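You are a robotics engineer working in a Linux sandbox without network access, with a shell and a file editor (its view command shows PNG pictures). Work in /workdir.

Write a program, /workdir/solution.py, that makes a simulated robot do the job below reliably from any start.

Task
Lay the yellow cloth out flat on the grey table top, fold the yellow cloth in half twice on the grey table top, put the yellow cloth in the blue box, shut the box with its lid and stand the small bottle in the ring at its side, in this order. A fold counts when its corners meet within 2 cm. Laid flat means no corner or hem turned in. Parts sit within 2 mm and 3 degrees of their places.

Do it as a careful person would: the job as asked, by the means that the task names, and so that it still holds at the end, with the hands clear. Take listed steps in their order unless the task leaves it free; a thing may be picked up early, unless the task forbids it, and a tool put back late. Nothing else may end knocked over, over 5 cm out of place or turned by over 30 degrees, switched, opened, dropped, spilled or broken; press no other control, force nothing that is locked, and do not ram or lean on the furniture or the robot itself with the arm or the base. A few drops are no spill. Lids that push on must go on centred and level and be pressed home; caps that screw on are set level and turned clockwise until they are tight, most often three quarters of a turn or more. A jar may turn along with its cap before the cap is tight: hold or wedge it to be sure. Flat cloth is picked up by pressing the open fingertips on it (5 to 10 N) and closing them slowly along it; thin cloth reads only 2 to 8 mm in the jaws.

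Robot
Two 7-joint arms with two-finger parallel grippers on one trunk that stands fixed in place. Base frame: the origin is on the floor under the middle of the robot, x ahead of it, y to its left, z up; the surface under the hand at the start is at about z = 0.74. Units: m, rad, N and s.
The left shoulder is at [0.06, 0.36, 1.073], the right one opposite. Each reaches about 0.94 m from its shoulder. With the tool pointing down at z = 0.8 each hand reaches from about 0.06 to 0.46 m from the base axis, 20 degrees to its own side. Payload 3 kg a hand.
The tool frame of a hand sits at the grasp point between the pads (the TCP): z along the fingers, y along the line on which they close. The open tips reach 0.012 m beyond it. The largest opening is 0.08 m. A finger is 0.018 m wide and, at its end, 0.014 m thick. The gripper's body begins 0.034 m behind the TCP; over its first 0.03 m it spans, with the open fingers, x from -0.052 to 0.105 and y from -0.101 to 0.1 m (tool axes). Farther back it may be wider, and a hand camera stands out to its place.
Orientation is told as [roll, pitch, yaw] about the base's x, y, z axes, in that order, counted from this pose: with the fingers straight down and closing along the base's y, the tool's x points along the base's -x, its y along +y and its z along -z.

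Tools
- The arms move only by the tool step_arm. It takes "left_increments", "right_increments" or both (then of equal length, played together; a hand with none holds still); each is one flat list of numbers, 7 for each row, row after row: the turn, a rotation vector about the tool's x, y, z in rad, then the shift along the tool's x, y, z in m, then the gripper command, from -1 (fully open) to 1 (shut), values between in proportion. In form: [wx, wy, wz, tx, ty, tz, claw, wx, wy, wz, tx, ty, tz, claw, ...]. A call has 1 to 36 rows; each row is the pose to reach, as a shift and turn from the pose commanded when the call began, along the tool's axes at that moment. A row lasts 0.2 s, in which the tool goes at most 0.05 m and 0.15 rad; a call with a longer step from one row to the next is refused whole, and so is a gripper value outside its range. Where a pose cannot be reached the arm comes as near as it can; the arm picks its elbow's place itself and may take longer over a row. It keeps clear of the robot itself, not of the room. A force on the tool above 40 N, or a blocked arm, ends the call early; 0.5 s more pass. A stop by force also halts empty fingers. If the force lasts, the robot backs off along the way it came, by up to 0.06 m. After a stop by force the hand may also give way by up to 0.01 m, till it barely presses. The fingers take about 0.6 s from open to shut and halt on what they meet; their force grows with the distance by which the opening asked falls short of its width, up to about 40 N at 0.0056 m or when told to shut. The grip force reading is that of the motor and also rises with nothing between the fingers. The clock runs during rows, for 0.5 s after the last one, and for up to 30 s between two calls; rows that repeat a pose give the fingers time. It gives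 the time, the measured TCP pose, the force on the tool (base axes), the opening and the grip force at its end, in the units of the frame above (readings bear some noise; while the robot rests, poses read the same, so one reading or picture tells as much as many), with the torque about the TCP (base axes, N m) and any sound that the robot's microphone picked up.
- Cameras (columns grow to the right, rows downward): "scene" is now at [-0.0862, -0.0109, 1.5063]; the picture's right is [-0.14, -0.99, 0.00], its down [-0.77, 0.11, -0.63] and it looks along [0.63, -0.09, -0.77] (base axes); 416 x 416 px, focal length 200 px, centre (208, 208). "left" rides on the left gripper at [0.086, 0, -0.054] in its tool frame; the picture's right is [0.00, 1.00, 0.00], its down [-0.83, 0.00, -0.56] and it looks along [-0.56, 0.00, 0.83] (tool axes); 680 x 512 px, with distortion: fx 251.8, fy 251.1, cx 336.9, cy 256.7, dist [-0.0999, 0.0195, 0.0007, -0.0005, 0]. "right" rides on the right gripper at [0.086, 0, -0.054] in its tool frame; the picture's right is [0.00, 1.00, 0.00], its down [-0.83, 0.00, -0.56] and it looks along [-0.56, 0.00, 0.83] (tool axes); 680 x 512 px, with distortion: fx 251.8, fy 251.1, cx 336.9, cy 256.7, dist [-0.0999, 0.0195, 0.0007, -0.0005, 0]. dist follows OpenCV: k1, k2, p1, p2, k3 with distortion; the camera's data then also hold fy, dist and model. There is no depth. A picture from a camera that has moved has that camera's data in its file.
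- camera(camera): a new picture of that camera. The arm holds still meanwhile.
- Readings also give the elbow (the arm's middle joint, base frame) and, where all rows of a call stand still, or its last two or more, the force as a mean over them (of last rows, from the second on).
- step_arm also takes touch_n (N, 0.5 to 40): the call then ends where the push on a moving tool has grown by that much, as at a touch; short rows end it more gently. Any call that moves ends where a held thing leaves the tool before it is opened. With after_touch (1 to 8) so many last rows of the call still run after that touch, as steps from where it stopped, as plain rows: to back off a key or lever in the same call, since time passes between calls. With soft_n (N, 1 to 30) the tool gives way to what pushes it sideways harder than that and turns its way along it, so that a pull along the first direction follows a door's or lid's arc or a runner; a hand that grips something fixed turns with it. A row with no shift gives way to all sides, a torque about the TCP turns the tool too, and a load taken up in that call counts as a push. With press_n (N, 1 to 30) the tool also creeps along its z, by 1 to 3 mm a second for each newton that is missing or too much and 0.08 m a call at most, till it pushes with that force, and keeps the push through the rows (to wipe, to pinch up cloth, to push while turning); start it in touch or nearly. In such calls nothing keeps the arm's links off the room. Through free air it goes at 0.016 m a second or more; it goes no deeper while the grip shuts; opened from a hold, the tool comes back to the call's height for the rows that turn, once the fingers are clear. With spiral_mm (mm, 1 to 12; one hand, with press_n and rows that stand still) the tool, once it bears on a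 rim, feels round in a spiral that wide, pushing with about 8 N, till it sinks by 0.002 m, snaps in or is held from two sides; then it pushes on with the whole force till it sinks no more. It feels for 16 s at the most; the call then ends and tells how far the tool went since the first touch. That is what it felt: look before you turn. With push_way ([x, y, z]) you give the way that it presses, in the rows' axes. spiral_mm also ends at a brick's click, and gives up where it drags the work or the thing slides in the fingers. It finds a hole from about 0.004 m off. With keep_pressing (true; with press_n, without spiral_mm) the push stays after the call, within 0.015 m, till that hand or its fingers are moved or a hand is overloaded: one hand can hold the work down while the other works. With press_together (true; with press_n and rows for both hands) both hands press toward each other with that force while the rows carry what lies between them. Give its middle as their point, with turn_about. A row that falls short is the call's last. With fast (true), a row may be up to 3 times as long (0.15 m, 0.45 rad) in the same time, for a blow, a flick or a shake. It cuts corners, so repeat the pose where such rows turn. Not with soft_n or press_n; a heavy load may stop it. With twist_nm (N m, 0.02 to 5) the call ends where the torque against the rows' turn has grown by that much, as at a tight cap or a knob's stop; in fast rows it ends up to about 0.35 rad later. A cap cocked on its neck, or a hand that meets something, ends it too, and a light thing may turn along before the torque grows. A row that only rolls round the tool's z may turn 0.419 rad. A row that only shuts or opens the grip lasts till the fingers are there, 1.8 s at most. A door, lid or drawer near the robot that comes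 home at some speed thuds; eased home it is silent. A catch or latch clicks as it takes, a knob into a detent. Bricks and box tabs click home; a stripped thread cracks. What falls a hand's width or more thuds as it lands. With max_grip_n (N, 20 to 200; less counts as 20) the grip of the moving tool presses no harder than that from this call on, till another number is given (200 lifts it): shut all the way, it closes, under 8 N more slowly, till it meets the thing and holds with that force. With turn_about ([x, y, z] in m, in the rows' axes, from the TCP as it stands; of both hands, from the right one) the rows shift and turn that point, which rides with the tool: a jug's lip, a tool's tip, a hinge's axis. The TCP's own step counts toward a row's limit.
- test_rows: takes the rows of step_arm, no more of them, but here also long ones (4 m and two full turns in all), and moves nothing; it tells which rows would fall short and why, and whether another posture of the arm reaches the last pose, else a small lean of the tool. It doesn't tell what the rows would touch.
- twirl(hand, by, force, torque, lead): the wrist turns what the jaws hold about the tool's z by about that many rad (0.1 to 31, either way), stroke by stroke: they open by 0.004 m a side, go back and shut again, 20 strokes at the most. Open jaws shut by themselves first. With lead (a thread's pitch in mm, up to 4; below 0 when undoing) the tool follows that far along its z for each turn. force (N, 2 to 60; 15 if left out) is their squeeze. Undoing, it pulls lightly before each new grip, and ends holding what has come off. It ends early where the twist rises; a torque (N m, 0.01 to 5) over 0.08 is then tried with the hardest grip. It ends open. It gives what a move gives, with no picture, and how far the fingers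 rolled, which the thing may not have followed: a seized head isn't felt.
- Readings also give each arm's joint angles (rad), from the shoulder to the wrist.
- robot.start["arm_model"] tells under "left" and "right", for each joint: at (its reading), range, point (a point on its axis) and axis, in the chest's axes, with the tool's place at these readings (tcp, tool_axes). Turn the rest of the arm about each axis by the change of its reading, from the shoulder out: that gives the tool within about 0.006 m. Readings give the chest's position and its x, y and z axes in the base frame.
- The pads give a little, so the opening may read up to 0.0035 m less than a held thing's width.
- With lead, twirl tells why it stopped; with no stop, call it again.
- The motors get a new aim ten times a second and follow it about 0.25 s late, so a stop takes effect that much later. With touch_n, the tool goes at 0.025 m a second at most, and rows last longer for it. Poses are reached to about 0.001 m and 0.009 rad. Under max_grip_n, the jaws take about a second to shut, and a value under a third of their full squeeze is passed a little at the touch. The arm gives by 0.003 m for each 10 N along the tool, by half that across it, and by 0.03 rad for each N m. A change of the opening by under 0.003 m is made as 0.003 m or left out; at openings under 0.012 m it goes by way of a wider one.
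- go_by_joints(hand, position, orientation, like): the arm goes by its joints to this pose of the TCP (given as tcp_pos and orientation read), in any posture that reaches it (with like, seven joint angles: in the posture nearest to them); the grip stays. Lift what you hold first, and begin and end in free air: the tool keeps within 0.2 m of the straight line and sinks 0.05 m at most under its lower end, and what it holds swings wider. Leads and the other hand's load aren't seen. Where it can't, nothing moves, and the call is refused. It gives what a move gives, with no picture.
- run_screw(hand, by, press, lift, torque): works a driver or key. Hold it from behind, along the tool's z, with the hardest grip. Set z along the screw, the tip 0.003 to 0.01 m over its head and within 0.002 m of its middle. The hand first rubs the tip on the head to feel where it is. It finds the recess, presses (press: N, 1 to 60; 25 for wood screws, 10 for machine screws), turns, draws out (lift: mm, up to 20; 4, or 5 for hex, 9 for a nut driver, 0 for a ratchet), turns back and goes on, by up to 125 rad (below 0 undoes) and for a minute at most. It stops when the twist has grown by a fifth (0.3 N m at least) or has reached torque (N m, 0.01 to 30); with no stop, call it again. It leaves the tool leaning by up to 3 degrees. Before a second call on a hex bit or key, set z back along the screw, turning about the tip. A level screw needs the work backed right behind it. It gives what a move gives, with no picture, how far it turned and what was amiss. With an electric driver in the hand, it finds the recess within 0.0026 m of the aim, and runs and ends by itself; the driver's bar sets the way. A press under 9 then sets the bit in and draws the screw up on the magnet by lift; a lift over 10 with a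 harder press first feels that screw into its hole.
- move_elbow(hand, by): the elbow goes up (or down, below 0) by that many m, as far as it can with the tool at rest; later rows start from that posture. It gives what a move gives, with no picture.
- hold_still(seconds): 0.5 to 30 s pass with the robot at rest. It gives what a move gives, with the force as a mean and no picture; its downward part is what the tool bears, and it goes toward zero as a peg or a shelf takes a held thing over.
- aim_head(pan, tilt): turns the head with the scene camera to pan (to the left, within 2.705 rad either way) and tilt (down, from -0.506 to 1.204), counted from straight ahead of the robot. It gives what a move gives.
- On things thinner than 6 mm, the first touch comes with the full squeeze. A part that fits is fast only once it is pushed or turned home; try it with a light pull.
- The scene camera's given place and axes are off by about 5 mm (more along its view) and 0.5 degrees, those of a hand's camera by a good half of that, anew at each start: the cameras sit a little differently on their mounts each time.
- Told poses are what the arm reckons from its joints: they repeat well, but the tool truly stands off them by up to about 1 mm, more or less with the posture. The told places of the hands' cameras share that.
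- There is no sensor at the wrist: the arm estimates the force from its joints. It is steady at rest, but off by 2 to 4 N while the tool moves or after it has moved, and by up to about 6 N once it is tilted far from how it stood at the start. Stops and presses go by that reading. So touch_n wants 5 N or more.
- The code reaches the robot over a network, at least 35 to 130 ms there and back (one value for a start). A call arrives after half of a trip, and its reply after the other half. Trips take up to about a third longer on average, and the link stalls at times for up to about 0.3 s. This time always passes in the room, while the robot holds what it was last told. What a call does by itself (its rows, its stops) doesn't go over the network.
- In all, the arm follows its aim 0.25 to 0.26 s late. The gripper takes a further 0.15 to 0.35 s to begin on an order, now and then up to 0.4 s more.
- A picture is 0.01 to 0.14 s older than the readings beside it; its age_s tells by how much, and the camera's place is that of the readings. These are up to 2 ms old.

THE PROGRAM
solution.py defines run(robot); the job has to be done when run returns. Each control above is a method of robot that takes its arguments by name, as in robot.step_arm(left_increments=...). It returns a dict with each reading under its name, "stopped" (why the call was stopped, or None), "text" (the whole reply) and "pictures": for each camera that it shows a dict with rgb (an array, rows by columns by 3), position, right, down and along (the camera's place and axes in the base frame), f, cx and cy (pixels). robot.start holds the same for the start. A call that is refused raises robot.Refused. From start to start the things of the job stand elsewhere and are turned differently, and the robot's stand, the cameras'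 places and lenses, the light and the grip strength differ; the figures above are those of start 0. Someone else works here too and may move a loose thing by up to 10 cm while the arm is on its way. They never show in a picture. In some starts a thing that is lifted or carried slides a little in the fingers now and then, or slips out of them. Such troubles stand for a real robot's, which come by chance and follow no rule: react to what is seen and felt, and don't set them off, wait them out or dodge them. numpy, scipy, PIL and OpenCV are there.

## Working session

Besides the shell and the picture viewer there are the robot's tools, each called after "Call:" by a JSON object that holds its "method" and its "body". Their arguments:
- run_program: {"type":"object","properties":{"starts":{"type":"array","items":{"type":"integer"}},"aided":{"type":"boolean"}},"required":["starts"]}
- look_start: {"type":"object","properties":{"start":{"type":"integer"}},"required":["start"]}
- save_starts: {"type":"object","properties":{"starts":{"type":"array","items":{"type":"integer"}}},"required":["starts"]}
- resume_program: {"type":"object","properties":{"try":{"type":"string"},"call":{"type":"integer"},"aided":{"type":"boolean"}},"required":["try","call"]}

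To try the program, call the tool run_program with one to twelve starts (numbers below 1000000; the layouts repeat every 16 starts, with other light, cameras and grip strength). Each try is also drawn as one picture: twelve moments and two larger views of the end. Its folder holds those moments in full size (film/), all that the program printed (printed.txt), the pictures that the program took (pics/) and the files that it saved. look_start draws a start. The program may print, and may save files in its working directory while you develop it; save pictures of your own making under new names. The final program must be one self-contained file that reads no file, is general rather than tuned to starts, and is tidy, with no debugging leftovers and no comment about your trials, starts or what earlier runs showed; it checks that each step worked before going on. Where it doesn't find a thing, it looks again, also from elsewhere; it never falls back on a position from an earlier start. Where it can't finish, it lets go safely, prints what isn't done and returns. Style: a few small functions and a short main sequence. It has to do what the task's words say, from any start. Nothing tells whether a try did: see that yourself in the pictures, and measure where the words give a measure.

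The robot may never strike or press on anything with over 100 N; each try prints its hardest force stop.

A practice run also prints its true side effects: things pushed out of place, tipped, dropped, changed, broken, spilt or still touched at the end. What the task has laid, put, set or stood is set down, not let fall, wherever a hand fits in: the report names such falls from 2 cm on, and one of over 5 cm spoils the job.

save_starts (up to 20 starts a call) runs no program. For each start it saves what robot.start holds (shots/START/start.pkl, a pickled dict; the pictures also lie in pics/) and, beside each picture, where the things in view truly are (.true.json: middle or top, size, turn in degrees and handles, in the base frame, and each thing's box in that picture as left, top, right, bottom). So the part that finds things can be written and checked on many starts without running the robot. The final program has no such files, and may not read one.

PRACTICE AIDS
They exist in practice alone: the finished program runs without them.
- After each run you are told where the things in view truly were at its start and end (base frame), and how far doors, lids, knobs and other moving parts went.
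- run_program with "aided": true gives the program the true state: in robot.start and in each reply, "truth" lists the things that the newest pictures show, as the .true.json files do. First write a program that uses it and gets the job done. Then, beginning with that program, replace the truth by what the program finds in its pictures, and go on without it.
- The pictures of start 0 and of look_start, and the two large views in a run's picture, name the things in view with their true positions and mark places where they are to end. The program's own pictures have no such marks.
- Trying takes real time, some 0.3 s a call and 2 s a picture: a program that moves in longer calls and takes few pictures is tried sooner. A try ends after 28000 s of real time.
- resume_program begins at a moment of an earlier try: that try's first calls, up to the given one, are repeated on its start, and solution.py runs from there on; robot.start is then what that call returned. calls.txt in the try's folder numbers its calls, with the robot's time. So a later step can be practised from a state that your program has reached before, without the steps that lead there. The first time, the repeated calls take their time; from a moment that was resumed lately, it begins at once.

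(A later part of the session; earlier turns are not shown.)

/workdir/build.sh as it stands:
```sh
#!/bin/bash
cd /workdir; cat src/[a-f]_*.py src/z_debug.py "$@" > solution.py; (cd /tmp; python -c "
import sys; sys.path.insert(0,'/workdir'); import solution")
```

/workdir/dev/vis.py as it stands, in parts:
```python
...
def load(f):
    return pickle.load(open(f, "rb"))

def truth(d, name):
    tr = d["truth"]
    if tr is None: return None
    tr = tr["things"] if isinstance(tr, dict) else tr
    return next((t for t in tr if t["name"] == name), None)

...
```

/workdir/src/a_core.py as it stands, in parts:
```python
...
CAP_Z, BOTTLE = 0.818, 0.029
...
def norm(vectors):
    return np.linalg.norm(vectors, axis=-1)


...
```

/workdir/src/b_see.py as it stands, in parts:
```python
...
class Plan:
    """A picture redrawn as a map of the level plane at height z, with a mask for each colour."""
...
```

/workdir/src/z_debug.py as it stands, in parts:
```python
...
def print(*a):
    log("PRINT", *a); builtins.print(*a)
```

```bash
cd /workdir && cat src/b_see.py src/c_find.py
```

```text
# ---------------------------------------------------------------- seeing

def project(pic, points):
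    offset = points - pic["position"]
    depth = np.maximum(offset @ pic["along"], 1e-3)
    x, y = offset @ pic["right"] / depth, offset @ pic["down"] / depth
    k1, k2, p1, p2, k3 = pic.get("dist", np.zeros(5))
    r2 = x * x + y * y
    bulge = 1 + r2 * (k1 + r2 * (k2 + r2 * k3))
    u = pic["f"] * (x * bulge + 2 * p1 * x * y + p2 * (r2 + 2 * x * x)) + pic["cx"]
    v = pic.get("fy", pic["f"]) * (y * bulge + p1 * (r2 + 2 * y * y) + 2 * p2 * x * y) + pic["cy"]
    return np.where(r2 < 4, [u, v], -100).astype(np.float32)


def camera_axes(pic):
    return np.array([pic["right"], pic["down"], pic["along"]])


def remounted(pic, mount):
    """A picture whose camera is shifted and turned a little along its own axes."""
    frame = camera_axes(pic)
    right, down, along = Rotation.from_rotvec(mount[3:]).as_matrix().T @ frame
    return {**pic, "position": pic["position"] + mount[:3] @ frame, "right": right, "down": down, "along": along}


class Plan:
    """A picture redrawn as a map of the level plane at height z, with a mask for each colour."""

    def __init__(self, pic, z, centre=(0.61, -0.175), half=(0.39, 0.775), cell=0.002):
        self.pic, self.z, self.cell = pic, z, cell
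        self.origin = np.asarray(centre[:2]) - half
        count = (2 * np.broadcast_to(half, 2) / cell).astype(int)
        self.xy = self.origin + cell * np.dstack(np.meshgrid(*map(np.arange, count)))
        u, v = project(pic, np.dstack([self.xy, np.full(count[::-1], z)]))
        self.rgb = cv2.remap(cv2.GaussianBlur(pic["rgb"], (0, 0), 0.7), u, v, cv2.INTER_LINEAR)
        hue, colour, light = cv2.split(cv2.cvtColor(self.rgb.astype(np.float32), cv2.COLOR_RGB2HSV))
        self.seen = (u > 2) & (v > 2) & (u < pic["rgb"].shape[1] - 3) & (v < pic["rgb"].shape[0] - 3)
        self.above_fingers = self.seen & (v < pic["cy"] + 0.31 * pic["f"])
        vivid = self.seen & (colour > 0.42) & (light > 18)
        self.yellow = vivid & (hue > 34) & (hue < 75) & (colour > 0.5)
        self.orange = vivid & (hue > 10) & (hue < 34) & (colour > 0.55)
        self.red = vivid & ((hue < 9) | (hue > 335))
        self.blue = vivid & (hue > 200) & (hue < 245)

    def outlines(self, mask, holes=False):
        """The outlines of a mask's patches, or of the holes in them, the largest first."""
        found, family = cv2.findContours(mask.astype(np.uint8), cv2.RETR_CCOMP, cv2.CHAIN_APPROX_NONE)
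        found = [c[:, 0] for i, c in enumerate(found) if (family[0, i, 3] >= 0) == holes and len(c) > 8]
        return sorted((self.origin + self.cell * c for c in found), key=area, reverse=True)

    def cells(self, xy):
        return np.round((np.asarray(xy)[..., :2] - self.origin) / self.cell).astype(np.int32)

    def at(self, mask, xy):
        column, row = np.moveaxis(np.clip(self.cells(xy), 0, np.array(mask.shape[::-1]) - 1), -1, 0)
        return mask[row, column]

    def filled(self, *outlines):
        return cv2.fillPoly(np.zeros(self.seen.shape, np.uint8), [self.cells(o) for o in outlines], 1)

    def depth(self, mask):
        """How far each cell lies inside a mask."""
        return cv2.distanceTransform(np.pad(mask.astype(np.uint8), 1), cv2.DIST_L2, 5)[1:-1, 1:-1] * self.cell


def area(outline):
    return cv2.contourArea(outline.astype(np.float32))


def middle(outline):
    m = cv2.moments((outline - outline[0]).astype(np.float32) * 1000)
    return outline[0] + np.array([m["m10"], m["m01"]]) / max(m["m00"], 1e-6) / 1000


def see_knob(plan):
    for hole in plan.outlines(plan.blue, holes=True):
        inside = plan.filled(hole) > 0
        width = min(cv2.minAreaRect(hole.astype(np.float32))[1])
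        if 0.022 < width < 0.042 and area(hole) < 0.002 and plan.yellow[inside].mean() < 0.2:
            return middle(hole)
    return None


def see_cap(plan):
    for patch in plan.outlines(plan.red):
        around = norm(plan.xy - middle(patch)) < 0.025
        if 0.00015 < area(patch) < 0.0015 and plan.orange[around].mean() < 0.1:
            return middle(patch)
    return None


def see_box(plan):
    """The middle of the open box: the widest blue patch that has no knob."""
    depth = plan.depth(plan.filled(*plan.outlines(plan.blue | plan.yellow))) * (plan.depth(~plan.blue) < 0.1)
    knob = see_knob(plan)
    if knob is not None:
        depth[norm(plan.xy - knob) < 0.14] = 0
    for _ in range(4):
        spot = plan.xy.reshape(-1, 2)[depth.argmax()]
        around = norm(plan.xy - spot)
        if depth.max() > 0.06 and plan.blue[abs(around - 0.085) < 0.005].mean() > 0.4:
            return spot
        depth[around < 0.1] = 0
    return None


def blue_edge(pic, z, centre):
    """Points on the edge of the blue patch around a point, as rays along the camera's axes."""
    plan = Plan(pic, z, centre, 0.17, 0.0006)
    edge = np.vstack([o for o in plan.outlines(plan.blue) if area(o) > 0.002] or [np.zeros((0, 2))])[::3]
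    edge = edge[plan.at(plan.depth(plan.seen), edge) > 0.002]
    if len(edge) < 100:
        raise Failed("the blue edges are not in view")
    return edge, (np.c_[edge, np.full(len(edge), z)] - pic["position"]) @ camera_axes(pic).T


def fit_square(pics, guess, free):
    """Fit the box's rim or the lid's plate to the blue edges.

    The twelve numbers are the square's pose and the camera's mounting error; free lists those to fit
    besides x, y and yaw. A guess without a yaw counts as rough. Also gives the share of the edge that was seen.
    """
    edges, rays = zip(*(blue_edge(pic, guess[2], guess) for pic in pics))
    numbers = np.r_[guess, np.zeros(12 - len(guess))]
    stages = [(0.002, [0, 1, 3, *free]), (0.0006, [0, 1, 3, *free])]
    if len(guess) == 3:
        steps = np.vstack([edge[6:] - edge[:-6] for edge in edges])
        numbers[3] = np.angle(np.exp(4j * bearing(steps.T)).sum()) / 4
        stages.insert(0, (0.008, [0, 1, 3]))

    def misfit(values, which):
        numbers[which] = values
        frame, hits = axes(numbers) @ DOWN, []
        for pic, ray in zip(pics, rays):
            pic = remounted(pic, numbers[6:])
            eye = (pic["position"] - numbers[:3]) @ frame
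            ray = ray @ camera_axes(pic) @ frame
            hits.append(eye[:2] - ray[:, :2] * eye[2] / ray[:, 2:])
        return np.r_[abs(np.vstack(hits)).max(1) - BOX / 2, numbers[6:] * [0.2, 0.2, 0.2, 0.1, 0.1, 0.1]]

    for scale, which in stages:
        best = least_squares(misfit, numbers[which], args=(which,), loss="cauchy", f_scale=scale, x_scale=0.01).x
        left_over = misfit(best, which)
    return numbers[:6], numbers[6:], (abs(left_over) < 0.0015).sum() * 0.0018 / (4 * BOX * len(pics))


def fit_ring(pics, box):
    """The middle of the ring, on whichever side of the box it is."""
    plans = [Plan(pic, RING_RIM, box, 0.17, 0.0005) for pic in pics]
    probes = RING_PLACE + 0.013 * unit(np.linspace(-1.5, 1, 9)).T
    yaw = max(box[3] + np.arange(4) * PI / 2, key=lambda a: sum(p.at(p.blue, box[:2] + spun(probes, a)).sum() for p in plans))
    guess, arc = box[:2] + spun(RING_PLACE, yaw), []
    for plan in plans:
        edge = plan.outlines(plan.blue)[0] - guess
        away = guess - plan.pic["position"][:2]
        arc += list(edge[(abs(norm(edge) - RING_RADIUS) < 0.005) & (edge @ away > 0) & (edge @ unit(yaw) > -0.003)])
    if len(arc) < 60:
        raise Failed("the ring is not in view")

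    def misfit(shift):
        return np.r_[norm(np.array(arc) - shift) - RING_RADIUS, shift]
    return guess + least_squares(misfit, [0, 0], loss="cauchy", f_scale=0.001, x_scale=0.01).x


# ---------------------------------------------------------------- finding things

STATIONS = [("right", 0.57, -0.55), ("right", 0.62, -0.15), ("left", 0.62, 0.2), ("right", 0.42, -0.68),
            ("right", 0.42, -0.3), ("right", 0.68, -0.68), ("left", 0.45, 0.3)]


def search(rig, name, see, z):
    """Look over the table from one place after another until a thing is seen."""
    for hand, *xy in STATIONS:
        rig.travel({hand: aim(hand, xy, 1.12, 0, 0.08, lean=0.25, toward=PI)})
        spot = see(Plan(rig.picture(hand), z))
        if hand == "left":
            rig.park(hand)
        if spot is not None:
            return spot
    raise Failed(f"the {name} is nowhere to be seen")


def look_closely(rig, see, point, half=0.15):
    """The right camera's place, and where it sees a thing at the height of a point near it."""
    pic = rig.picture("right")
    spot = see(Plan(pic, point[2], point, half, 0.0006))
    if spot is None:
        raise Failed("the thing is no longer where it was seen")
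    return pic["position"], np.r_[spot, point[2]]


def locate(rig, see, point, grip_at):
    """A thing's place in space, from two views on either side above the pose that would grip it."""
    total, weighted, rays = np.zeros((3, 3)), np.zeros(3), []
    for shift in (-0.05, 0.05):
        pose = grip_at(point + [0, 0, 0.12])
        pose[:3] += shift * axes(pose)[:, 1]
        rig.travel({"right": pose})
        eye, point = look_closely(rig, see, point)
        across = np.eye(3) - np.outer(point - eye, point - eye) / norm(point - eye) ** 2
        total, weighted, rays = total + across, weighted + across @ eye, rays + [(eye, across)]
    point = np.linalg.solve(total, weighted)
    if max(norm(across @ (point - eye)) for eye, across in rays) > 0.003 or not TABLE < point[2] < 0.86:
        raise Failed("two views of the thing disagree")
    return point


def measure_box(rig, xy, z):
    """The box's pose and its ring's middle from three views, which also calibrate the right camera."""
    for _ in range(2):
        pics, start = [], bearing(outward("right", xy))
        for turn, height in ((2.2, 0.19), (0.8, 0.14), (-0.6, 0.19)):
            rig.travel({"right": aim("right", xy, z + height, start + turn, 0.08)})
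            pics.append(rig.picture("right"))
        box, mount, share = fit_square(pics, np.r_[xy[:2], z], range(6, 12))
        log("box", box, mount, share)
        if share > 0.6 and norm(box[:2] - xy[:2]) < 0.03 and abs(mount[:3]).max() < 0.012:
            rig.mount = rig.mount + mount
            return box, fit_ring([remounted(pic, mount) for pic in pics], box)
        xy = box[:2]
    raise Failed("the box's outline is unclear")
```

```bash
cd /workdir && cat src/e_rigid.py src/z_debug.py dev/e9.py dev/build.sh dev/lib.py dev/lg.sh
```

```text
# ---------------------------------------------------------------- the lid and the bottle

def pick_up(rig, see, point, grip_at, size):
    """Close the right hand on a located thing, making sure on the way down that it is still there."""
    pose = grip_at(point)
    rig.travel({"right": raised(pose, 0.05)})
    for height in (0.05, 0):
        touched = height == 0 and rig.go("right", pose, step=0.005, touch_n=8)
        if touched or norm(look_closely(rig, see, point, 0.06)[1] - point) > 0.008:
            raise Failed("the thing has moved")
    rig.jaws(["right"], 0)
    if abs(rig.width("right") - size) > 0.005:
        raise Failed("the grip missed")
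    return rig.pose("right")


def lower(rig, pose, above=0.01, force=5):
    """Lower the load from just above a pose until it touches; returns how far above the pose it stayed."""
    rig.go("right", raised(pose, above), step=0.03)
    rig.go("right", raised(pose, -0.012), step=0.002, touch_n=force)
    return rig.pose("right")[2] - pose[2]


def release(rig):
    rig.jaws(["right"], 0.055, rows=3, hold=2)
    rig.go("right", raised(rig.pose("right"), 0.07), step=0.025)


def put_back(rig, pose, height):
    here = rig.pose("right")
    rig.go("right", raised(here, pose[2] + height - here[2]), raised(pose, height))
    lower(rig, pose, 0.015)
    release(rig)


def knob_grip(point):
    """Far out the tool must lean; it then has its camera on the high side."""
    lean = lean_needed("right", point, point[2])
    yaw = bearing(outward("right", point)) + (PI if lean_needed("right", point, TABLE) > 0 else 0.5)
    return aim("right", point, point[2] + 0.006, yaw, 0.06, lean)


def moved_along(pose, held, goal):
    """The tool's pose that takes a held thing from one pose to another."""
    turn = axes(goal) @ axes(held).T
    return pose_of(goal[:3] + turn @ (pose[:3] - held[:3]), turn @ axes(pose), pose[3] + goal[3] - held[3])


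def lid_in_hand(rig, guess):
    lid, _, share = fit_square([rig.picture("right")], guess, [2, 4, 5])
    log("lid", lid, share, rig.thing("blue lid"))
    if share < 0.35:
        raise Failed("the lid's outline is unclear")
    return lid


def seat_lid(rig, grip, box):
    """Carry the gripped lid level to the box and lower it in. Returns whether it went home."""
    lid = lid_in_hand(rig, np.r_[grip[:2], LID_ON_TABLE])
    turn = bearing(outward("right", box)) + 0.5 - grip[3]
    yaw = lid[3] + turn + wrap(box[3] - lid[3] - turn, PI / 2)
    via = np.array([0.55, max(lid[1], box[1], -0.68)])
    way = [np.r_[lid[:2], 0.87, lid[3], 0, 0]]
    way += [np.r_[lid[:2] + (via - lid[:2]) * min(1, 2 * t), 0.87, lid[3] + (yaw - lid[3]) * t, 0, 0] for t in (0.25, 0.5, 0.75, 1)]
    way += [np.r_[box[:2], z, yaw, 0, 0] for z in (0.87, LID_ON_BOX + 0.02)]
    rig.go("right", *(moved_along(grip, lid, goal) for goal in way), hold=1)
    pose = rig.pose("right")
    home = moved_along(pose, lid_in_hand(rig, moved_along(lid, grip, pose)), raised(way[-1], -0.02))
    home[:2] += OFFSET.pop(0) if OFFSET else 0
    high = lower(rig, home); log("high", high)
    if high > 0.002:
        rig.play({"right": [np.r_[rig.pose("right"), 0]] * 3}, press_n=8, spiral_mm=4); log(rig.state["text"][:500])
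    log("high", rig.pose("right")[2] - home[2])
    return rig.pose("right")[2] - home[2] < 0.002


def shut_box(rig):
    box, _ = measure_box(rig, search(rig, "box", see_box, BOX_RIM), BOX_RIM)
    knob = locate(rig, see_knob, np.r_[search(rig, "lid", see_knob, KNOB_Z), KNOB_Z], knob_grip)
    log("knob", knob, rig.thing("blue lid"))
    grip = pick_up(rig, see_knob, knob, knob_grip, KNOB)
    if not seat_lid(rig, grip, box):
        put_back(rig, grip, 0.12)
        raise Failed("the lid did not go home")
    release(rig)
    return box


def bottle_grip(point):
    """The hand leans away from the wall on the right, with its camera on the open side."""
    pose = aim("right", point, point[2] - 0.016, -PI / 2, 0.06)
    pose[4] -= 0.2
    return pose


def stand_bottle(rig, box):
    box, ring = measure_box(rig, box, LID_ON_BOX)
    log("ring", ring)
    cap = locate(rig, see_cap, np.r_[search(rig, "bottle", see_cap, CAP_Z), CAP_Z], bottle_grip)
    log("cap", cap, rig.thing("small bottle"))
    grip = pick_up(rig, see_cap, cap, bottle_grip, BOTTLE)
    along = axes(grip)[:2, 1]
    foot = cap[:2] + along * ((grip[:2] - cap[:2]) @ along)
    home = np.r_[grip[:2] + ring - foot, grip[2] + 0.004, grip[3:]]
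    home[:2] += OFFSET.pop(0) if OFFSET else 0
    rig.go("right", raised(grip, 0.085), raised(home, 0.08), raised(home, 0.04), step=0.03)
    high = lower(rig, home, 0.035); log("high", high)
    if high > 0.008:
        rig.play({"right": [np.r_[rig.pose("right"), 0]] * 3}, press_n=6, spiral_mm=5); log(rig.state["text"][:500])
    log("high", rig.pose("right")[2] - home[2])
    if rig.pose("right")[2] - home[2] > 0.008:
        put_back(rig, grip, 0.085)
        raise Failed("the bottle did not go into the ring")
    release(rig)
    log("cap", locate(rig, see_cap, np.r_[ring, CAP_Z], bottle_grip), rig.thing("small bottle"))


# ---- DEBUG
import pickle, builtins, sys, time
LOG = open("log.txt", "w")
def log(*a):
    builtins.print(*a, file=LOG, flush=True)
np.set_printoptions(precision=4, suppress=True, linewidth=220)
def _caller():
    f = sys._getframe(2); names = []
    while f and len(names) < 4:
        n = f.f_code.co_name
        if n not in ("move", "go", "play", "jaws", "_play", "_say", "travel", "<lambda>", "<listcomp>", "<dictcomp>", "picture", "_picture") : names.append(n)
        if n == "run": break
        f = f.f_back
    return names
_init0, _play0 = Rig.__init__, Rig.play
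def _init(self, robot):
    _init0(self, robot); self.n = 0; self.truth = robot.start.get("truth"); self.calls = 0
def _thing(self, name):
    tr = self.truth
    if not tr: return None
    tr = tr["things"] if isinstance(tr, dict) else tr
    return next((t for t in tr if t["name"] == name), None)
def _play(self, paths, **kw):
    try:
        return _play0(self, paths, **kw)
    finally:
        _say(self, paths)
def _say(self, paths):
    s = self.state; r = s["stopped"]
    out = []
    for h, w in paths.items():
        err = norm(self.pose(h)[:3] - w[-1][:3])
        out.append(f"{h[0].upper()} {self.pose(h).round(3)} F={s[h+'_contact_force']} w={s[h+'_grip_width']} gf={s[h+'_grip_force']}" + (f" SHORT {err:.3f}" if err > 0.012 and not r else ""))
    snd = [l for l in s["text"].split("\n") if "sound" in l.lower() or "heard" in l.lower()]
    log("t=%.1f" % s["clock"], _caller()[0], *out, "STOP " + r[:90] if r else "", *snd)
def _picture(self, camera, tag=None):
    r = self.robot.camera(camera=camera)
    pic = r["pictures"][camera]
    pic = {**pic, **{key: np.array(pic[key], float) for key in ("position", "right", "down", "along")}}
    self.n += 1
    if camera == "right": pic = remounted(pic, self.mount)
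    tag = tag or "-".join(_caller()[:2][::-1])
    self.truth = r.get("truth")
    pickle.dump(dict(pic=pic, truth=self.truth, pose={h: self.pose(h) for h in SIDE}, mount=self.mount, state={k: v for k, v in self.state.items() if k not in ("pictures", "arm_model")}), open(f"s{self.n:03d}_{camera}_{tag}.pkl", "wb"))
    t = self.thing("yellow cloth")
    log("  shot", self.n, camera, tag, *([t["own_corners"], t["lies_open"]] if t else []))
    return pic
Rig.__init__, Rig.play, Rig.picture, Rig.thing = _init, _play, _picture, _thing

def print(*a):
    log("PRINT", *a); builtins.print(*a)
OFFSET = []
def run(robot):
    g = Rig(robot)
    for h in SIDE: g.park(h); log(g.state[h + "_joint angles"], g.state["clock"])
    k = int(round(robot.start["truth"]["things"][0]["centre"][0] * 1000 if isinstance(robot.start["truth"], dict) else robot.start["truth"][0]["centre"][0] * 1000))
    if k % 2: OFFSET.extend([np.array([0.002, 0.002]), np.array([-0.002, 0.0025])])
    log("offsets", OFFSET)
    try:
        box = shut_box(g)
        stand_bottle(g, box)
    except Failed as why:
        print(why)
        release(g)
    g.move({"left": [aim("left", [0.55, 0.1], 1.1, -PI / 2, lean=0.977, toward=-PI / 2)], "right": [raised(g.pose("right"), 0.1)]})
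    for yaw in (0, PI / 2):
        g.go("right", aim("right", [0.55, -0.3], 0.95, yaw, 0.08)); g.picture("left", "hand")
    g.go("right", aim("right", [0.7, -0.1], 1.05, 0, 0.08)) if 0 else None
import sys, os
exec(open('/workdir/src/a_core.py').read() + open('/workdir/src/b_see.py').read())
from vis import load, truth, sheet
import glob, time
np.set_printoptions(precision=4, suppress=True, linewidth=200)
#!/bin/bash
sed -E 's/ +/ /g; s/\[ /[/g' "$@" | cut -c1-${W:-260}cat: dev/build.sh: No such file or directory
```

```bash
cd /workdir && cat build.sh && cat dev/vis.py dev/show.py && cat dev/old/base.py dev/old/tbl.py dev/old/e5.py dev/old/e6.py dev/old/e7.py && ls runs
```

```text
#!/bin/bash
cd /workdir; cat src/[a-f]_*.py src/z_debug.py "$@" > solution.py; (cd /tmp; python -c "
import sys; sys.path.insert(0,'/workdir'); import solution")
import numpy as np, cv2, pickle, glob, json

def project(pic, pts):
    d = np.asarray(pts, float) - pic["position"]
    z = d @ pic["along"]
    zz = np.maximum(z, 1e-3)
    x, y = d @ pic["right"] / zz, d @ pic["down"] / zz
    r2 = x * x + y * y
    if "dist" in pic:
        k1, k2, p1, p2, k3 = pic["dist"]
        s = 1 + r2 * (k1 + r2 * (k2 + r2 * k3))
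        x, y = x * s + 2 * p1 * x * y + p2 * (r2 + 2 * x * x), y * s + p1 * (r2 + 2 * y * y) + 2 * p2 * x * y
    uv = np.stack([pic["f"] * x + pic["cx"], pic.get("fy", pic["f"]) * y + pic["cy"]], -1)
    uv[(z < 0.005) | (r2 > 4.5)] = -1e4
    return uv

def ortho(pic, z, x0, x1, y0, y1, res=0.001, img=None):
    xs = np.arange(x1, x0, -res); ys = np.arange(y1, y0, -res)
    X, Y = np.meshgrid(xs, ys, indexing="ij")
    uv = project(pic, np.stack([X, Y, np.full_like(X, z)], -1)).astype(np.float32)
    return cv2.remap(pic["rgb"] if img is None else img, uv[..., 0], uv[..., 1], cv2.INTER_LINEAR)

def load(f):
    return pickle.load(open(f, "rb"))

def truth(d, name):
    tr = d["truth"]
    if tr is None: return None
    tr = tr["things"] if isinstance(tr, dict) else tr
    return next((t for t in tr if t["name"] == name), None)

def sheet(ims, cols, out="/tmp/m.png"):
    h = max(i.shape[0] for i in ims); w = max(i.shape[1] for i in ims)
    rows = (len(ims) + cols - 1) // cols
    W = np.zeros((rows * h, cols * w, 3), np.uint8)
    for k, i in enumerate(ims):
        if i.ndim == 2: i = np.dstack([i] * 3)
        W[k // cols * h:k // cols * h + i.shape[0], k % cols * w:k % cols * w + i.shape[1]] = i
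    cv2.imwrite(out, W[..., ::-1])

def tops(files, box=(0.55, 0.95, -0.35, 0.35), res=0.0018, cols=4):
    ims = []
    for f in files:
        d = load(f)
        im = ortho(d["pic"], 0.744, *box, res).copy()
        t = truth(d, "yellow cloth")
        if t:
            for k, c in enumerate(t["own_corners"]):
                p = (int((box[3] - c[1]) / res), int((box[1] - c[0]) / res))
                cv2.circle(im, p, 3, (255, 0, 0), 1); cv2.putText(im, str(k), (p[0] + 4, p[1]), 0, 0.35, (255, 0, 0))
        cv2.putText(im, f.replace("/workdir/", "").replace("../", "").replace("runs/", "")[:-4] + (" %.2f" % t["lies_open"] if t else ""), (2, 10), 0, 0.36, (0, 255, 0))
        ims.append(im)
    sheet(ims, cols)

def side_view(d, c=(0.52, 0.0), z0=1.30, z1=0.86, w=0.12, res=0.0012, mark=True):
    pic = d["pic"]; c = np.array(c)
    v = c - pic["position"][:2]; v /= np.linalg.norm(v); r = np.array([v[1], -v[0]])
    Z, U = np.meshgrid(np.arange(z0, z1, -res), np.arange(-w, w, res), indexing="ij")
    uv = project(pic, np.stack([c[0] + U * r[0], c[1] + U * r[1], Z], -1)).astype(np.float32)
    im = cv2.remap(pic["rgb"], uv[..., 0], uv[..., 1], cv2.INTER_LINEAR)
    t = truth(d, "yellow cloth")
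    if t and mark:
        for k, p in enumerate(t["own_corners"]):
            q = np.array(p) - pic["position"]; q = pic["position"] + q * ((c - pic["position"][:2]) @ v) / (q[:2] @ v)
            px = (int(((q[:2] - c) @ r + w) / res), int((z0 - q[2]) / res))
            cv2.circle(im, px, 3, (255, 0, 0), 1); cv2.putText(im, str(k), (px[0] + 4, px[1]), 0, 0.35, (255, 0, 0))
    return im
from vis import *
import sys
# show.py cols width files...
cols,w=int(sys.argv[1]),int(sys.argv[2]); ims=[]
for f in sys.argv[3:]:
    d=load(f); im=d['pic']['rgb']; im=cv2.resize(im,(w,int(w*im.shape[0]/im.shape[1])),interpolation=cv2.INTER_AREA)
    im=cv2.convertScaleAbs(im,alpha=min(2.0,110/np.median(im)))
    cv2.putText(im,'/'.join(f.split('/')[-2:])[:-4],(2,12),0,.42,(0,255,0)); ims.append(im)
sheet(ims,cols)
import pickle, builtins
import numpy as np
import cv2
from scipy.spatial.transform import Rotation as Rot

LOG = open('log.txt', 'w')
def print(*a, **k):
    builtins.print(*a, **k, file=LOG, flush=True)
np.set_printoptions(precision=4, suppress=True, linewidth=200)

SIDE = {"left": 1, "right": -1}
OTHER = {"left": "right", "right": "left"}
R_DOWN = np.diag([-1.0, 1.0, -1.0])
PI = np.pi


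def axes(pose):
    return Rot.from_euler("xyz", pose[3:6]).as_matrix() @ R_DOWN


def own(hand, x, y, z, roll=0.0, pitch=0.0, yaw=0.0):
    """Pose given as for the right hand, mirrored for the left one."""
    m = -SIDE[hand]
    return np.array([x, m * y, z, m * roll, pitch, m * yaw])


def wrap(a, period=2 * PI):
    return (a + period / 2) % period - period / 2


class Rig:
    def __init__(self, robot):
        self.robot = robot
        self.state = dict(robot.start)
        self.gap = {h: (0.0 if self.state[h + "_grip_force"] > 3 else self.state[h + "_grip_width"]) for h in SIDE}
        self.n = 0
        self.truth = robot.start.get("truth")

    def pose(self, h):
        pose = np.array(self.state[h + "_tcp_pos"] + self.state[h + "_orientation"])
        q = self.state[h + "_joint angles"]
        near = -SIDE[h] * (q[0] + q[2] - q[6])
        pose[5] = near + wrap(pose[5] - near)
        return pose

    def width(self, h):
        return self.state[h + "_grip_width"]

    def rows(self, h, path):
        here = self.pose(h)
        back = axes(here).T
        return [float(v) for p in path for v in
                (*Rot.from_matrix(back @ axes(p)).as_rotvec(), *(back @ (p[:3] - here[:3])), 1 - p[6] / 0.04)]

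    def play(self, paths, **kw):
        n = len(next(iter(paths.values())))
        for part in np.array_split(np.arange(n), -(-n // 36)):
            r = self.robot.step_arm(**{h + "_increments": self.rows(h, [w[i] for i in part]) for h, w in paths.items()}, **kw)
            self.state.update(r)
            for h, w in paths.items():
                self.gap[h] = w[part[-1]][6]
                err = np.linalg.norm(self.pose(h)[:3] - w[part[-1]][:3])
                if err > 0.006 and not r["stopped"] and "press_n" not in kw:
                    print("SHORT", h, round(err, 3), w[part[-1]], self.pose(h))
            if r["stopped"]:
                print("stopped:", r["stopped"][:110])
                break
        return r["stopped"]

    def move(self, goals, step=0.04, turn=0.12, hold=0, **kw):
        """goals: hand -> list of poses (6 numbers, or 7 with the jaws' gap), played together."""
        at = {h: np.r_[self.pose(h), self.gap[h]] for h in goals}
        paths = {h: [] for h in goals}
        for leg in zip(*goals.values()):
            to = {h: np.r_[p, at[h][len(p):]] for h, p in zip(goals, leg)}
            d = [to[h] - at[h] for h in goals]
            n = int(np.ceil(max(1, *(max(np.linalg.norm(v[:3]) / step, np.linalg.norm(v[3:6]) / turn) for v in d))))
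            for h in goals:
                paths[h] += list(np.linspace(at[h], to[h], n + 1)[1:])
            at = to
        return self.play({h: w + w[-1:] * hold for h, w in paths.items()}, **kw)

    def go(self, h, *poses, **kw):
        return self.move({h: poses}, **kw)

    def swing(self, h, pose, wrist=0.0):
        """Go by the joints to a pose, ending with the elbow up."""
        m = -SIDE[h]
        out = np.array([pose[0] - 0.06, m * pose[1] + 0.36]) - 0.2 * axes(pose)[:2, 2] * [1, m]
        az, far = np.arctan2(out[1], out[0]), np.linalg.norm(out)
        like = [az, 2.6 * (far - 0.47), 0, 2.4 - 3 * (far - 0.4), wrist, 1.2, np.clip(az - m * pose[5], -3.6, 2.0)]
        r = self.robot.go_by_joints(hand=h, position=[float(v) for v in pose[:3]], orientation=[float(v) for v in wrap(np.array(pose[3:6]))], like=[float(v) for v in like])
        self.state.update(r)
        print("swing", h, np.round(like, 2), r[h + "_joint angles"], r["stopped"], r["clock"])

    def jaws(self, gaps, rows=1, hold=3, **kw):
        return self.play({h: [np.r_[self.pose(h), g] for g in [*np.linspace(self.gap[h], gap, rows + 1)[1:], *[gap] * hold]]
                          for h, gap in gaps.items()}, **kw)

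    def shot(self, cam, tag=""):
        r = self.robot.camera(camera=cam)
        self.n += 1
        pic = r["pictures"][cam]
        pickle.dump(dict(pic=pic, truth=r.get("truth"), pose={h: self.pose(h) for h in SIDE}, state={k: v for k, v in self.state.items() if k not in ("pictures", "arm_model")}), open(f"s{self.n:03d}_{cam}_{tag}.pkl", "wb"))
        self.truth = r.get("truth")
        t = self.truth and self.thing("yellow cloth")
        if t:
            print("  shot", self.n, cam, tag, t["own_corners"], t["lies_open"])
        return pic

    def say(self, tag=""):
        s = self.state
        print(tag, "t=%.1f" % s["clock"], *[f"{h[0].upper()} {self.pose(h).round(3)} F={s[h+'_contact_force']} w={s[h+'_grip_width']} gf={s[h+'_grip_force']}" for h in SIDE], sep=" | ")

    def thing(self, name):
        tr = self.truth
        tr = tr["things"] if isinstance(tr, dict) else tr
        return next((t for t in tr if t["name"] == name), None)

TABLE = 0.74
def corners(g): return np.array(g.thing("yellow cloth")["own_corners"])
def sorted_corners(g):
    c = corners(g); i = np.argsort(c[:, 0])
    near, far = c[i[:2]], c[i[2:]]
    return ({"left": near[np.argmax(near[:, 1])], "right": near[np.argmin(near[:, 1])]},
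            {"left": far[np.argmax(far[:, 1])], "right": far[np.argmin(far[:, 1])]})

def pinch(g, at, gap=0.035, force=8, rows=3, z=0.764):
    g.move({h: [np.r_[p[:2], 0.82, p[3:6], gap], np.r_[p[:2], z, p[3:6]]] for h, p in at.items()}); g.say("above")
    g.play({h: [np.r_[g.pose(h), gap]] * 5 for h in at}, press_n=force); g.say("press")
    g.jaws({h: 0 for h in at}, rows=rows, hold=1, press_n=force); g.say("pinched")

def top(g, tag, h="right", x=0.66, y=0.0):
    g.go(h, np.r_[g.pose(h)[:2], 0.85, g.pose(h)[3:]], np.r_[x, y + SIDE[h] * 0.02, 0.95, 0, 0, 0, 0.08]); g.say("look")
    g.shot(h, tag)

def drape(L, s, k):
    a = k * s
    h = np.sqrt(a * a + (L - s) ** 2) - a
    return s + a * np.arccosh(1 + h / a), h

TABLE = 0.74
def corners(g): return np.array(g.thing("yellow cloth")["own_corners"])
def sorted_corners(g):
    c = corners(g); i = np.argsort(c[:, 0])
    near, far = c[i[:2]], c[i[2:]]
    return ({"left": near[np.argmax(near[:, 1])], "right": near[np.argmin(near[:, 1])]},
            {"left": far[np.argmax(far[:, 1])], "right": far[np.argmin(far[:, 1])]})

def pinch(g, at, gap=0.035, force=8, rows=3):
    g.move({h: [np.r_[p[:2], 0.82, p[3:6], gap], np.r_[p[:2], 0.764, p[3:6]]] for h, p in at.items()}); g.say("above")
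    g.play({h: [np.r_[g.pose(h), gap]] * 5 for h in at}, press_n=force); g.say("press")
    g.jaws({h: 0 for h in at}, rows=rows, hold=1, press_n=force); g.say("pinched")

def top(g, tag, h="right", x=0.76, y=0.0):
    o = OTHER[h]
    g.move({h: [np.r_[g.pose(h)[:2], 0.85, g.pose(h)[3:]], np.r_[x + 0.05, y + SIDE[h] * 0.06, 0.96, 0, 0.1, -SIDE[h] * 0.7, 0.08]],
            o: [np.r_[g.pose(o)[:2], 0.85, g.pose(o)[3:]], np.r_[own(o, 0.62, -0.33, 1.0, 0, 0.2, 0.7), 0.08]]}); g.say("look")
    g.shot(h, tag)

def drape(L, s, k):
    a = k * s
    h = np.sqrt(a * a + (L - s) ** 2) - a
    return s + a * np.arccosh(1 + h / a), h

def run(robot):
    g = Rig(robot)
    g.swing("right", own("right", 0.6, -0.25, 0.98, 0, 0, PI / 2))
    g.swing("left", own("left", 0.6, -0.25, 0.98, 0, 0, PI / 2))
    g.shot("right", "begin")
    near, far = sorted_corners(g)
    gap = 0.035
    pinch(g, {"left": np.r_[near["left"] + [0.005 + gap / 2, -0.016, 0], 0, 0, -PI / 2], "right": np.r_[near["right"] + [0.005 + gap / 2, 0.016, 0], 0, 0, PI / 2]}, gap)
    g.shot("right", "pinched"); g.shot("left", "pinched")
    d = np.linalg.norm(g.pose("left")[:2] - g.pose("right")[:2])
    both = lambda *ps, **kw: g.move({h: [own(h, x, -d / 2, z, r, 0, PI / 2) for x, z, r in ps] for h in SIDE}, **kw)
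    both((0.68, 0.85, 0), (0.75, 1.03, 0), (0.92, 1.02, -0.8), hold=3); g.say("far")
    g.shot("right", "far")
    L = 0.27 - 0.04
    xf = 0.905
    way = [(0.91, TABLE + 0.015 + L - 0.01, -0.75)]
    for s in (0.035, 0.07, 0.11, 0.15, 0.19):
        dx, h = drape(L, s, 0.45)
        way.append((xf - dx, TABLE + 0.018 + h, -0.3 * max(0, 1 - s / 0.11)))
    way.append((xf - L, TABLE + 0.021, 0))
    both(*way, step=0.025); g.say("laid")
    g.shot("right", "laid")
    g.jaws({h: 0.04 for h in SIDE}, hold=1)
    top(g, "flat")
    near, far = sorted_corners(g)
    g.move({h: [own(h, 0.66, -0.16, 0.92, 0, 0, PI / 2)] for h in SIDE})
    pinch(g, {"left": np.r_[near["left"] + [0.005 + gap / 2, -0.016, 0], 0, 0, -PI / 2], "right": np.r_[near["right"] + [0.005 + gap / 2, 0.016, 0], 0, 0, PI / 2]}, gap)
    d = np.linalg.norm(g.pose("left")[:2] - g.pose("right")[:2])
    both((0.655, 0.81, 0), (0.615, 0.865, 0), step=0.025); g.say("dragged")
    g.shot("right", "dragged"); g.shot("left", "dragged")
    near, far = sorted_corners(g)
    g.move({h: [[far[h][0] - dx, SIDE[h] * d / 2 + (far["left"][1] + far["right"][1]) / 2, z, 0, 0, -SIDE[h] * PI / 2] for dx, z in ((0.11, 0.85), (0.06, 0.81), (0.04, 0.768))] for h in SIDE}, step=0.02); g.say("over")
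    g.shot("right", "over")
    g.jaws({h: 0.05 for h in SIDE}, hold=1)
    g.shot("right", "open")
    top(g, "fold1", x=0.7)
def run(robot):
    g = Rig(robot)
    h = "right"
    g.shot(h, "begin")
    for name, gap, inset, roll, force in (("A", 0.04, 0.005, 0, 8), ("B", 0.05, -0.012, 0.12, 8), ("C", 0.04, 0.005, 0, 16)):
        c = corners(g)
        y = c[:, 1].min()
        x = c[c[:, 1] < 0, 0].mean() - 0.06
        p = np.array([x, y + inset + gap / 2, 0, roll, 0, 0])
        pinch(g, {h: p}, gap, force, z=0.768)
        g.shot(h, "pinch" + name)
        q = g.pose(h)
        g.go(h, q + [0, 0.02, 0.06, 0, 0, 0], step=0.02); g.say("lifted")
        g.shot(h, "lift" + name)
        g.go(h, q + [0, 0, 0.008, 0, 0, 0], step=0.02)
        g.jaws({h: 0.05}, hold=1)
        g.go(h, q + [0, 0, 0.08, 0, 0, 0])
        g.shot(h, "off" + name)
def run(robot):
    g = Rig(robot)
    h = "right"
    g.shot(h, "begin")
    c = corners(g)
    gap = 0.04
    y = c[:, 1].min()
    x = c[c[:, 1] < 0, 0].mean() - 0.055
    pinch(g, {h: np.array([x, y + 0.008 + gap / 2, 0, 0, 0, 0])}, gap, 8, z=0.768)
    q = g.pose(h)
    g.go(h, q + [0, 0.0, 0.05, 0, 0, 0], q + [0, -0.03, 0.10, 0, 0, 0], step=0.02); g.say("lifted")
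    g.shot(h, "dragged")
    c = corners(g); e = c[np.argsort(c[:, 1])[2:]].mean(0)
    g.go(h, *[[e[0] - 0.055, e[1] - dy, z, 0, 0, 0] for dy, z in ((0.12, 0.85), (0.07, 0.815), (0.053, 0.777))], step=0.02); g.say("over")
    g.shot(h, "over")
    g.jaws({h: 0.05}, hold=1)
    g.shot(h, "open")
    top(g, "fold2", x=0.68, y=-0.05)
    c = corners(g).mean(0)
    gap = 0.06
    pinch(g, {h: np.array([c[0] - 0.06, c[1] - 0.058, 0, 0, 0, 0])}, gap, 10, z=0.78, rows=4)
    g.shot(h, "pinched")
    q = g.pose(h)
    g.move({h: [q + [0, 0, 0.15, 0, 0, 0]], "left": [[0.68, 0.2, 0.93, 0, -0.5, -PI / 2]]}, step=0.025); g.say("lifted")
    g.shot("left", "lifted")
    g.go(h, [0.404, -0.668, 0.90, 0, 0, -0.07]); g.shot(h, "overbox")
    g.go(h, [0.404, -0.668, 0.77, 0, 0, -0.07], step=0.02); g.say("in"); g.shot(h, "inbox")
    g.jaws({h: 0.065}, hold=1)
    g.go(h, [0.404, -0.668, 0.85, 0, 0, -0.07], [0.45, -0.668, 0.9, 0, 0.4, -0.07]); g.shot(h, "boxed")
002_start0
003_start0
003_start14
003_start5
003_start6
004_start14
005_start0
005_start14
005_start5
005_start8
006_start5
007_start5
008_start5
009_start0
009_start1
009_start11
009_start8
010_start1
010_start10
010_start11
010_start13
010_start2
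010_start3
010_start4
010_start8
```

```bash
cd /workdir && ls runs/010_start1 runs/010_start10 && dev/lg.sh runs/010_start1/log.txt | tail -32 && cd dev && python show.py 3 520 $(ls ../runs/010_start1/s*pick_up*.pkl) $(ls ../runs/010_start10/s*pick_up*.pkl)
```

```text
runs/010_start1:
calls.txt
film
film.png
log.txt
pics
printed.txt
s001_right_shut_box-search.pkl
s002_right_shut_box-measure_box.pkl
s003_right_shut_box-measure_box.pkl
s004_right_shut_box-measure_box.pkl
s005_right_shut_box-search.pkl
s006_right_locate-look_closely.pkl
s007_right_locate-look_closely.pkl
s008_right_pick_up-look_closely.pkl
s009_right_pick_up-look_closely.pkl
s010_right_seat_lid-lid_in_hand.pkl
s011_right_seat_lid-lid_in_hand.pkl
s012_right_stand_bottle-measure_box.pkl
s013_right_stand_bottle-measure_box.pkl
s014_right_stand_bottle-measure_box.pkl
s015_right_stand_bottle-search.pkl
s016_right_locate-look_closely.pkl
s017_right_locate-look_closely.pkl
s018_right_pick_up-look_closely.pkl
s019_right_pick_up-look_closely.pkl
s020_left_hand.pkl
s021_left_hand.pkl
solution.py

runs/010_start10:
calls.txt
film
film.png
log.txt
pics
printed.txt
s001_right_shut_box-search.pkl
s002_right_shut_box-measure_box.pkl
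s003_right_shut_box-measure_box.pkl
s004_right_shut_box-measure_box.pkl
s005_right_shut_box-search.pkl
s006_right_locate-look_closely.pkl
s007_right_locate-look_closely.pkl
s008_right_pick_up-look_closely.pkl
s009_right_pick_up-look_closely.pkl
s010_left_hand.pkl
s011_left_hand.pkl
solution.py
t=42.3 lower R [0.382 -0.665 0.813 -0.879 -0.001 0.002] F=[-1.2, 1.8, 1.7] w=0.0275 gf=27.9 STOP stopped in row 8 (right hand): the force on the tool changed by as much as was asked; the 
high -0.0002412830489622042
high -0.0002412830489622042
t=44.8 release R [0.382 -0.665 0.813 -0.879 -0.001 0.002] F=[-0.7, 1.4, 0.0] w=0.0555 gf=0.1 
t=46.0 release R [0.382 -0.665 0.883 -0.88 -0.004 0.008] F=[0.0, 1.7, -0.6] w=0.0555 gf=0.0 
t=50.6 measure_box R [0.382 -0.667 0.978 1.438 -0. -0.002] F=[-0.9, 1.3, 0.3] w=0.08 gf=0.1 
 shot 12 right stand_bottle-measure_box [[0.465, -0.372, 0.743], [0.411, -0.449, 0.762], [0.557, -0.471, 0.744], [0.579, -0.287, 0.743]] 0.39
t=53.6 measure_box R [0.38 -0.667 0.928 0.035 0.002 0.002] F=[-0.9, 0.5, -0.6] w=0.08 gf=0.0 
 shot 13 right stand_bottle-measure_box [[0.465, -0.372, 0.743], [0.411, -0.449, 0.762], [0.557, -0.471, 0.744], [0.579, -0.287, 0.743]] 0.39
t=56.7 measure_box R [0.38 -0.668 0.978 -1.366 -0.003 -0.003] F=[0.4, 2.6, 0.4] w=0.08 gf=0.1 
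 shot 14 right stand_bottle-measure_box [[0.465, -0.372, 0.743], [0.411, -0.449, 0.762], [0.557, -0.471, 0.744], [0.579, -0.287, 0.743]] 0.39
box [0.3814 -0.6658 0.788 -0.0702 0. 0. ] [0.0006 -0.0002 0.0004 0. -0.0028 0.0013] 0.95
ring [0.319 -0.7738]
t=60.0 search R [0.57 -0.55 1.121 0.008 0.003 0.25 ] F=[0.9, 1.5, 1.2] w=0.08 gf=0.1 
 shot 15 right stand_bottle-search [[0.465, -0.372, 0.743], [0.411, -0.449, 0.762], [0.557, -0.471, 0.744], [0.579, -0.287, 0.743]] 0.39
t=63.4 locate R [0.497 -0.824 0.922 -1.578 -0.204 -0.002] F=[0.6, 0.8, -0.4] w=0.06 gf=0.1 
 shot 16 right locate-look_closely [[0.465, -0.372, 0.743], [0.411, -0.449, 0.762], [0.557, -0.471, 0.744], [0.579, -0.287, 0.743]] 0.39
t=64.7 locate R [0.6 -0.826 0.922 -1.568 -0.201 0.008] F=[-1.5, -0.4, -0.1] w=0.06 gf=0.1 
 shot 17 right locate-look_closely [[0.465, -0.372, 0.743], [0.411, -0.449, 0.762], [0.557, -0.471, 0.744], [0.579, -0.287, 0.743]] 0.39
cap [0.5492 -0.8252 0.8182] {'name': 'small bottle', 'centre': [0.55, -0.825, 0.787], 'size': [0.03, 0.03, 0.094], 'yaw': -90.0, 'tilt': 0, 'foot_top_z': [0.74, 0.834]}
t=66.1 pick_up R [0.549 -0.826 0.851 -1.569 -0.196 -0.005] F=[-0.2, 1.2, 1.3] w=0.06 gf=0.1 
 shot 18 right pick_up-look_closely [[0.465, -0.372, 0.743], [0.411, -0.449, 0.762], [0.557, -0.471, 0.744], [0.579, -0.287, 0.743]] 0.39
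t=68.8 pick_up R [0.55 -0.825 0.803 -1.569 -0.204 -0.004] F=[-1.1, 0.9, -0.8] w=0.06 gf=0.0 
 shot 19 right pick_up-look_closely [[0.465, -0.372, 0.743], [0.411, -0.449, 0.762], [0.557, -0.471, 0.744], [0.579, -0.287, 0.743]] 0.39
PRINT the thing is no longer where it was seen
t=70.7 release R [0.55 -0.825 0.803 -1.569 -0.204 -0.004] F=[-1.2, 0.7, -0.8] w=0.055 gf=0.1 
t=71.8 release R [0.55 -0.825 0.872 -1.569 -0.203 -0.004] F=[-1.4, 0.6, -0.5] w=0.055 gf=0.0 
t=75.4 run L [0.55 0.1 1.101 -1.577 -0.975 0.002] F=[-0.6, 2.1, 0.4] w=0.08 gf=0.1 R [0.55 -0.826 0.973 -1.569 -0.204 -0.004] F=[-0.5, 2.2, -0.5] w=0.055 gf=0.1 
t=79.5 run R [0.552 -0.301 0.951 -0.005 0.005 -0. ] F=[-1.5, 1.7, 1.7] w=0.08 gf=0.1 
 shot 20 left hand [[0.465, -0.372, 0.743], [0.411, -0.449, 0.762], [0.557, -0.471, 0.744], [0.579, -0.287, 0.743]] 0.39
t=83.6 run R [0.551 -0.299 0.95 1.573 -0.003 0.004] F=[0.2, 1.8, 2.0] w=0.08 gf=0.1 
 shot 21 left hand [[0.465, -0.372, 0.743], [0.411, -0.449, 0.762], [0.557, -0.471, 0.744], [0.579, -0.287, 0.743]] 0.39
```

View /tmp/m.png

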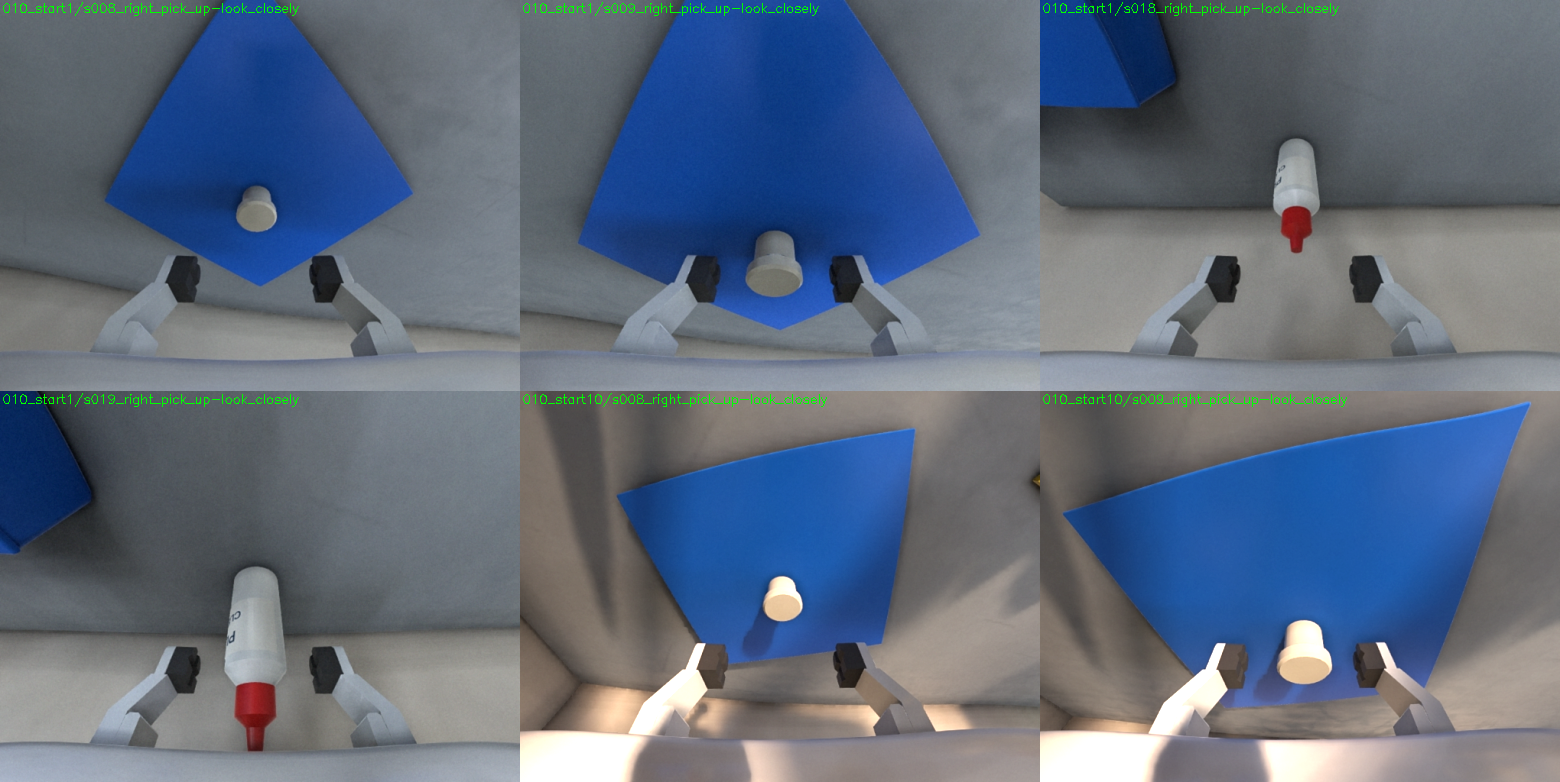

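```bash
cd /workdir/dev && cat > t1.py <<'EOF'
from lib import *
def close(pic, see, point):
    turn = Rotation.align_vectors([[0, 0, 1]], [pic["position"] - point])[0]
    above = {**pic, "position": point + turn.apply(pic["position"] - point), **{k: turn.apply(pic[k]) for k in ("right", "down", "along")}}
    spot = see(Plan(above, point[2], point, 0.15, 0.0006))
    return None if spot is None else point + turn.inv().apply(np.r_[spot - point[:2], 0])
def flat(pic, see, point):
    spot = see(Plan(pic, point[2], point, 0.15, 0.0006))
    return None if spot is None else np.r_[spot, point[2]]
for r in sorted(glob.glob('../runs/010_*')):
    fs = sorted(glob.glob(r + '/s*locate-look*.pkl'))
    for a, b in zip(fs[::2], fs[1::2]):
        ds = [load(a), load(b)]
        n = int(a.split('/')[-1][1:4])
        name, see, z = ("blue lid", see_knob, 0.765) if n < 10 else ("small bottle", see_cap, CAP_Z)
        t = truth(ds[1], name)
        out = []
        for f in (flat, close):
            point = np.r_[t["centre"][:2], z] + [0.005, -0.004, 0]
            total, weighted = np.zeros((3, 3)), np.zeros(3)
            for d in ds:
                eye = d["pic"]["position"]; p = f(d["pic"], see, point)
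                if p is None: break
                across = np.eye(3) - np.outer(p - eye, p - eye) / norm(p - eye) ** 2
                total, weighted = total + across, weighted + across @ eye
            else:
                point = np.linalg.solve(total, weighted)
                out.append(point - np.r_[t["centre"][:2], 0])
        chk = [close(load(g)["pic"], see, point) for k in (2, 3) for g in glob.glob(r + '/s%03d*pick_up*' % (n + k))]
        print(r[-8:], name, *out, [None if c is None else round(norm(c - point), 4) for c in chk])
EOF
python t1.py
```

```text
0_start1 blue lid [-0.0004  0.0007  0.7674] [-0.0005  0.0007  0.7659] [np.float64(0.0007), np.float64(0.0024)]
0_start1 small bottle [-0.0008 -0.0002  0.8183] [-0.0009 -0.0002  0.8172] [np.float64(0.0005), np.float64(0.0009)]
_start10 blue lid [ 0.0012 -0.0017  0.7687] [ 0.0011 -0.0017  0.7672] [np.float64(0.0006), np.float64(0.0036)]
_start11 blue lid [-0.0007 -0.0015  0.7685] [-0.0006 -0.0015  0.7669] [np.float64(0.0207)]
_start13 blue lid [-0.0026  0.0008  0.7694] [-0.0026  0.0008  0.7678] [np.float64(0.0009), np.float64(0.0022)]
_start13 small bottle [-0.0025  0.0003  0.8203] [-0.0025  0.0002  0.8193] [np.float64(0.0001), np.float64(0.0003)]
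0_start2 blue lid [0.0006 0.0009 0.7714] [0.0005 0.001  0.7701] [np.float64(0.0005), np.float64(0.0022)]
0_start2 small bottle [0.0001 0.0001 0.8196] [0.     0.0001 0.8185] [np.float64(0.0005), np.float64(0.001)]
0_start3 blue lid [ 0.0003 -0.0012  0.7698] [ 0.0004 -0.0012  0.7681] [np.float64(0.0018), np.float64(0.0028)]
0_start3 small bottle [ 0.0008 -0.0016  0.8186] [ 0.0008 -0.0016  0.8175] [np.float64(0.0013), np.float64(0.002)]
0_start4 blue lid [ 0.0014 -0.0001  0.7678] [ 0.0013 -0.0001  0.7663] [np.float64(0.0007), np.float64(0.0022)]
0_start4 small bottle [ 0.     -0.0015  0.8185] [ 0.     -0.0015  0.8174] [np.float64(0.0007), np.float64(0.0008)]
0_start8 blue lid [ 0.0006 -0.0003  0.7709] [ 0.0006 -0.0003  0.7697] [np.float64(0.0004), np.float64(0.0016)]
```

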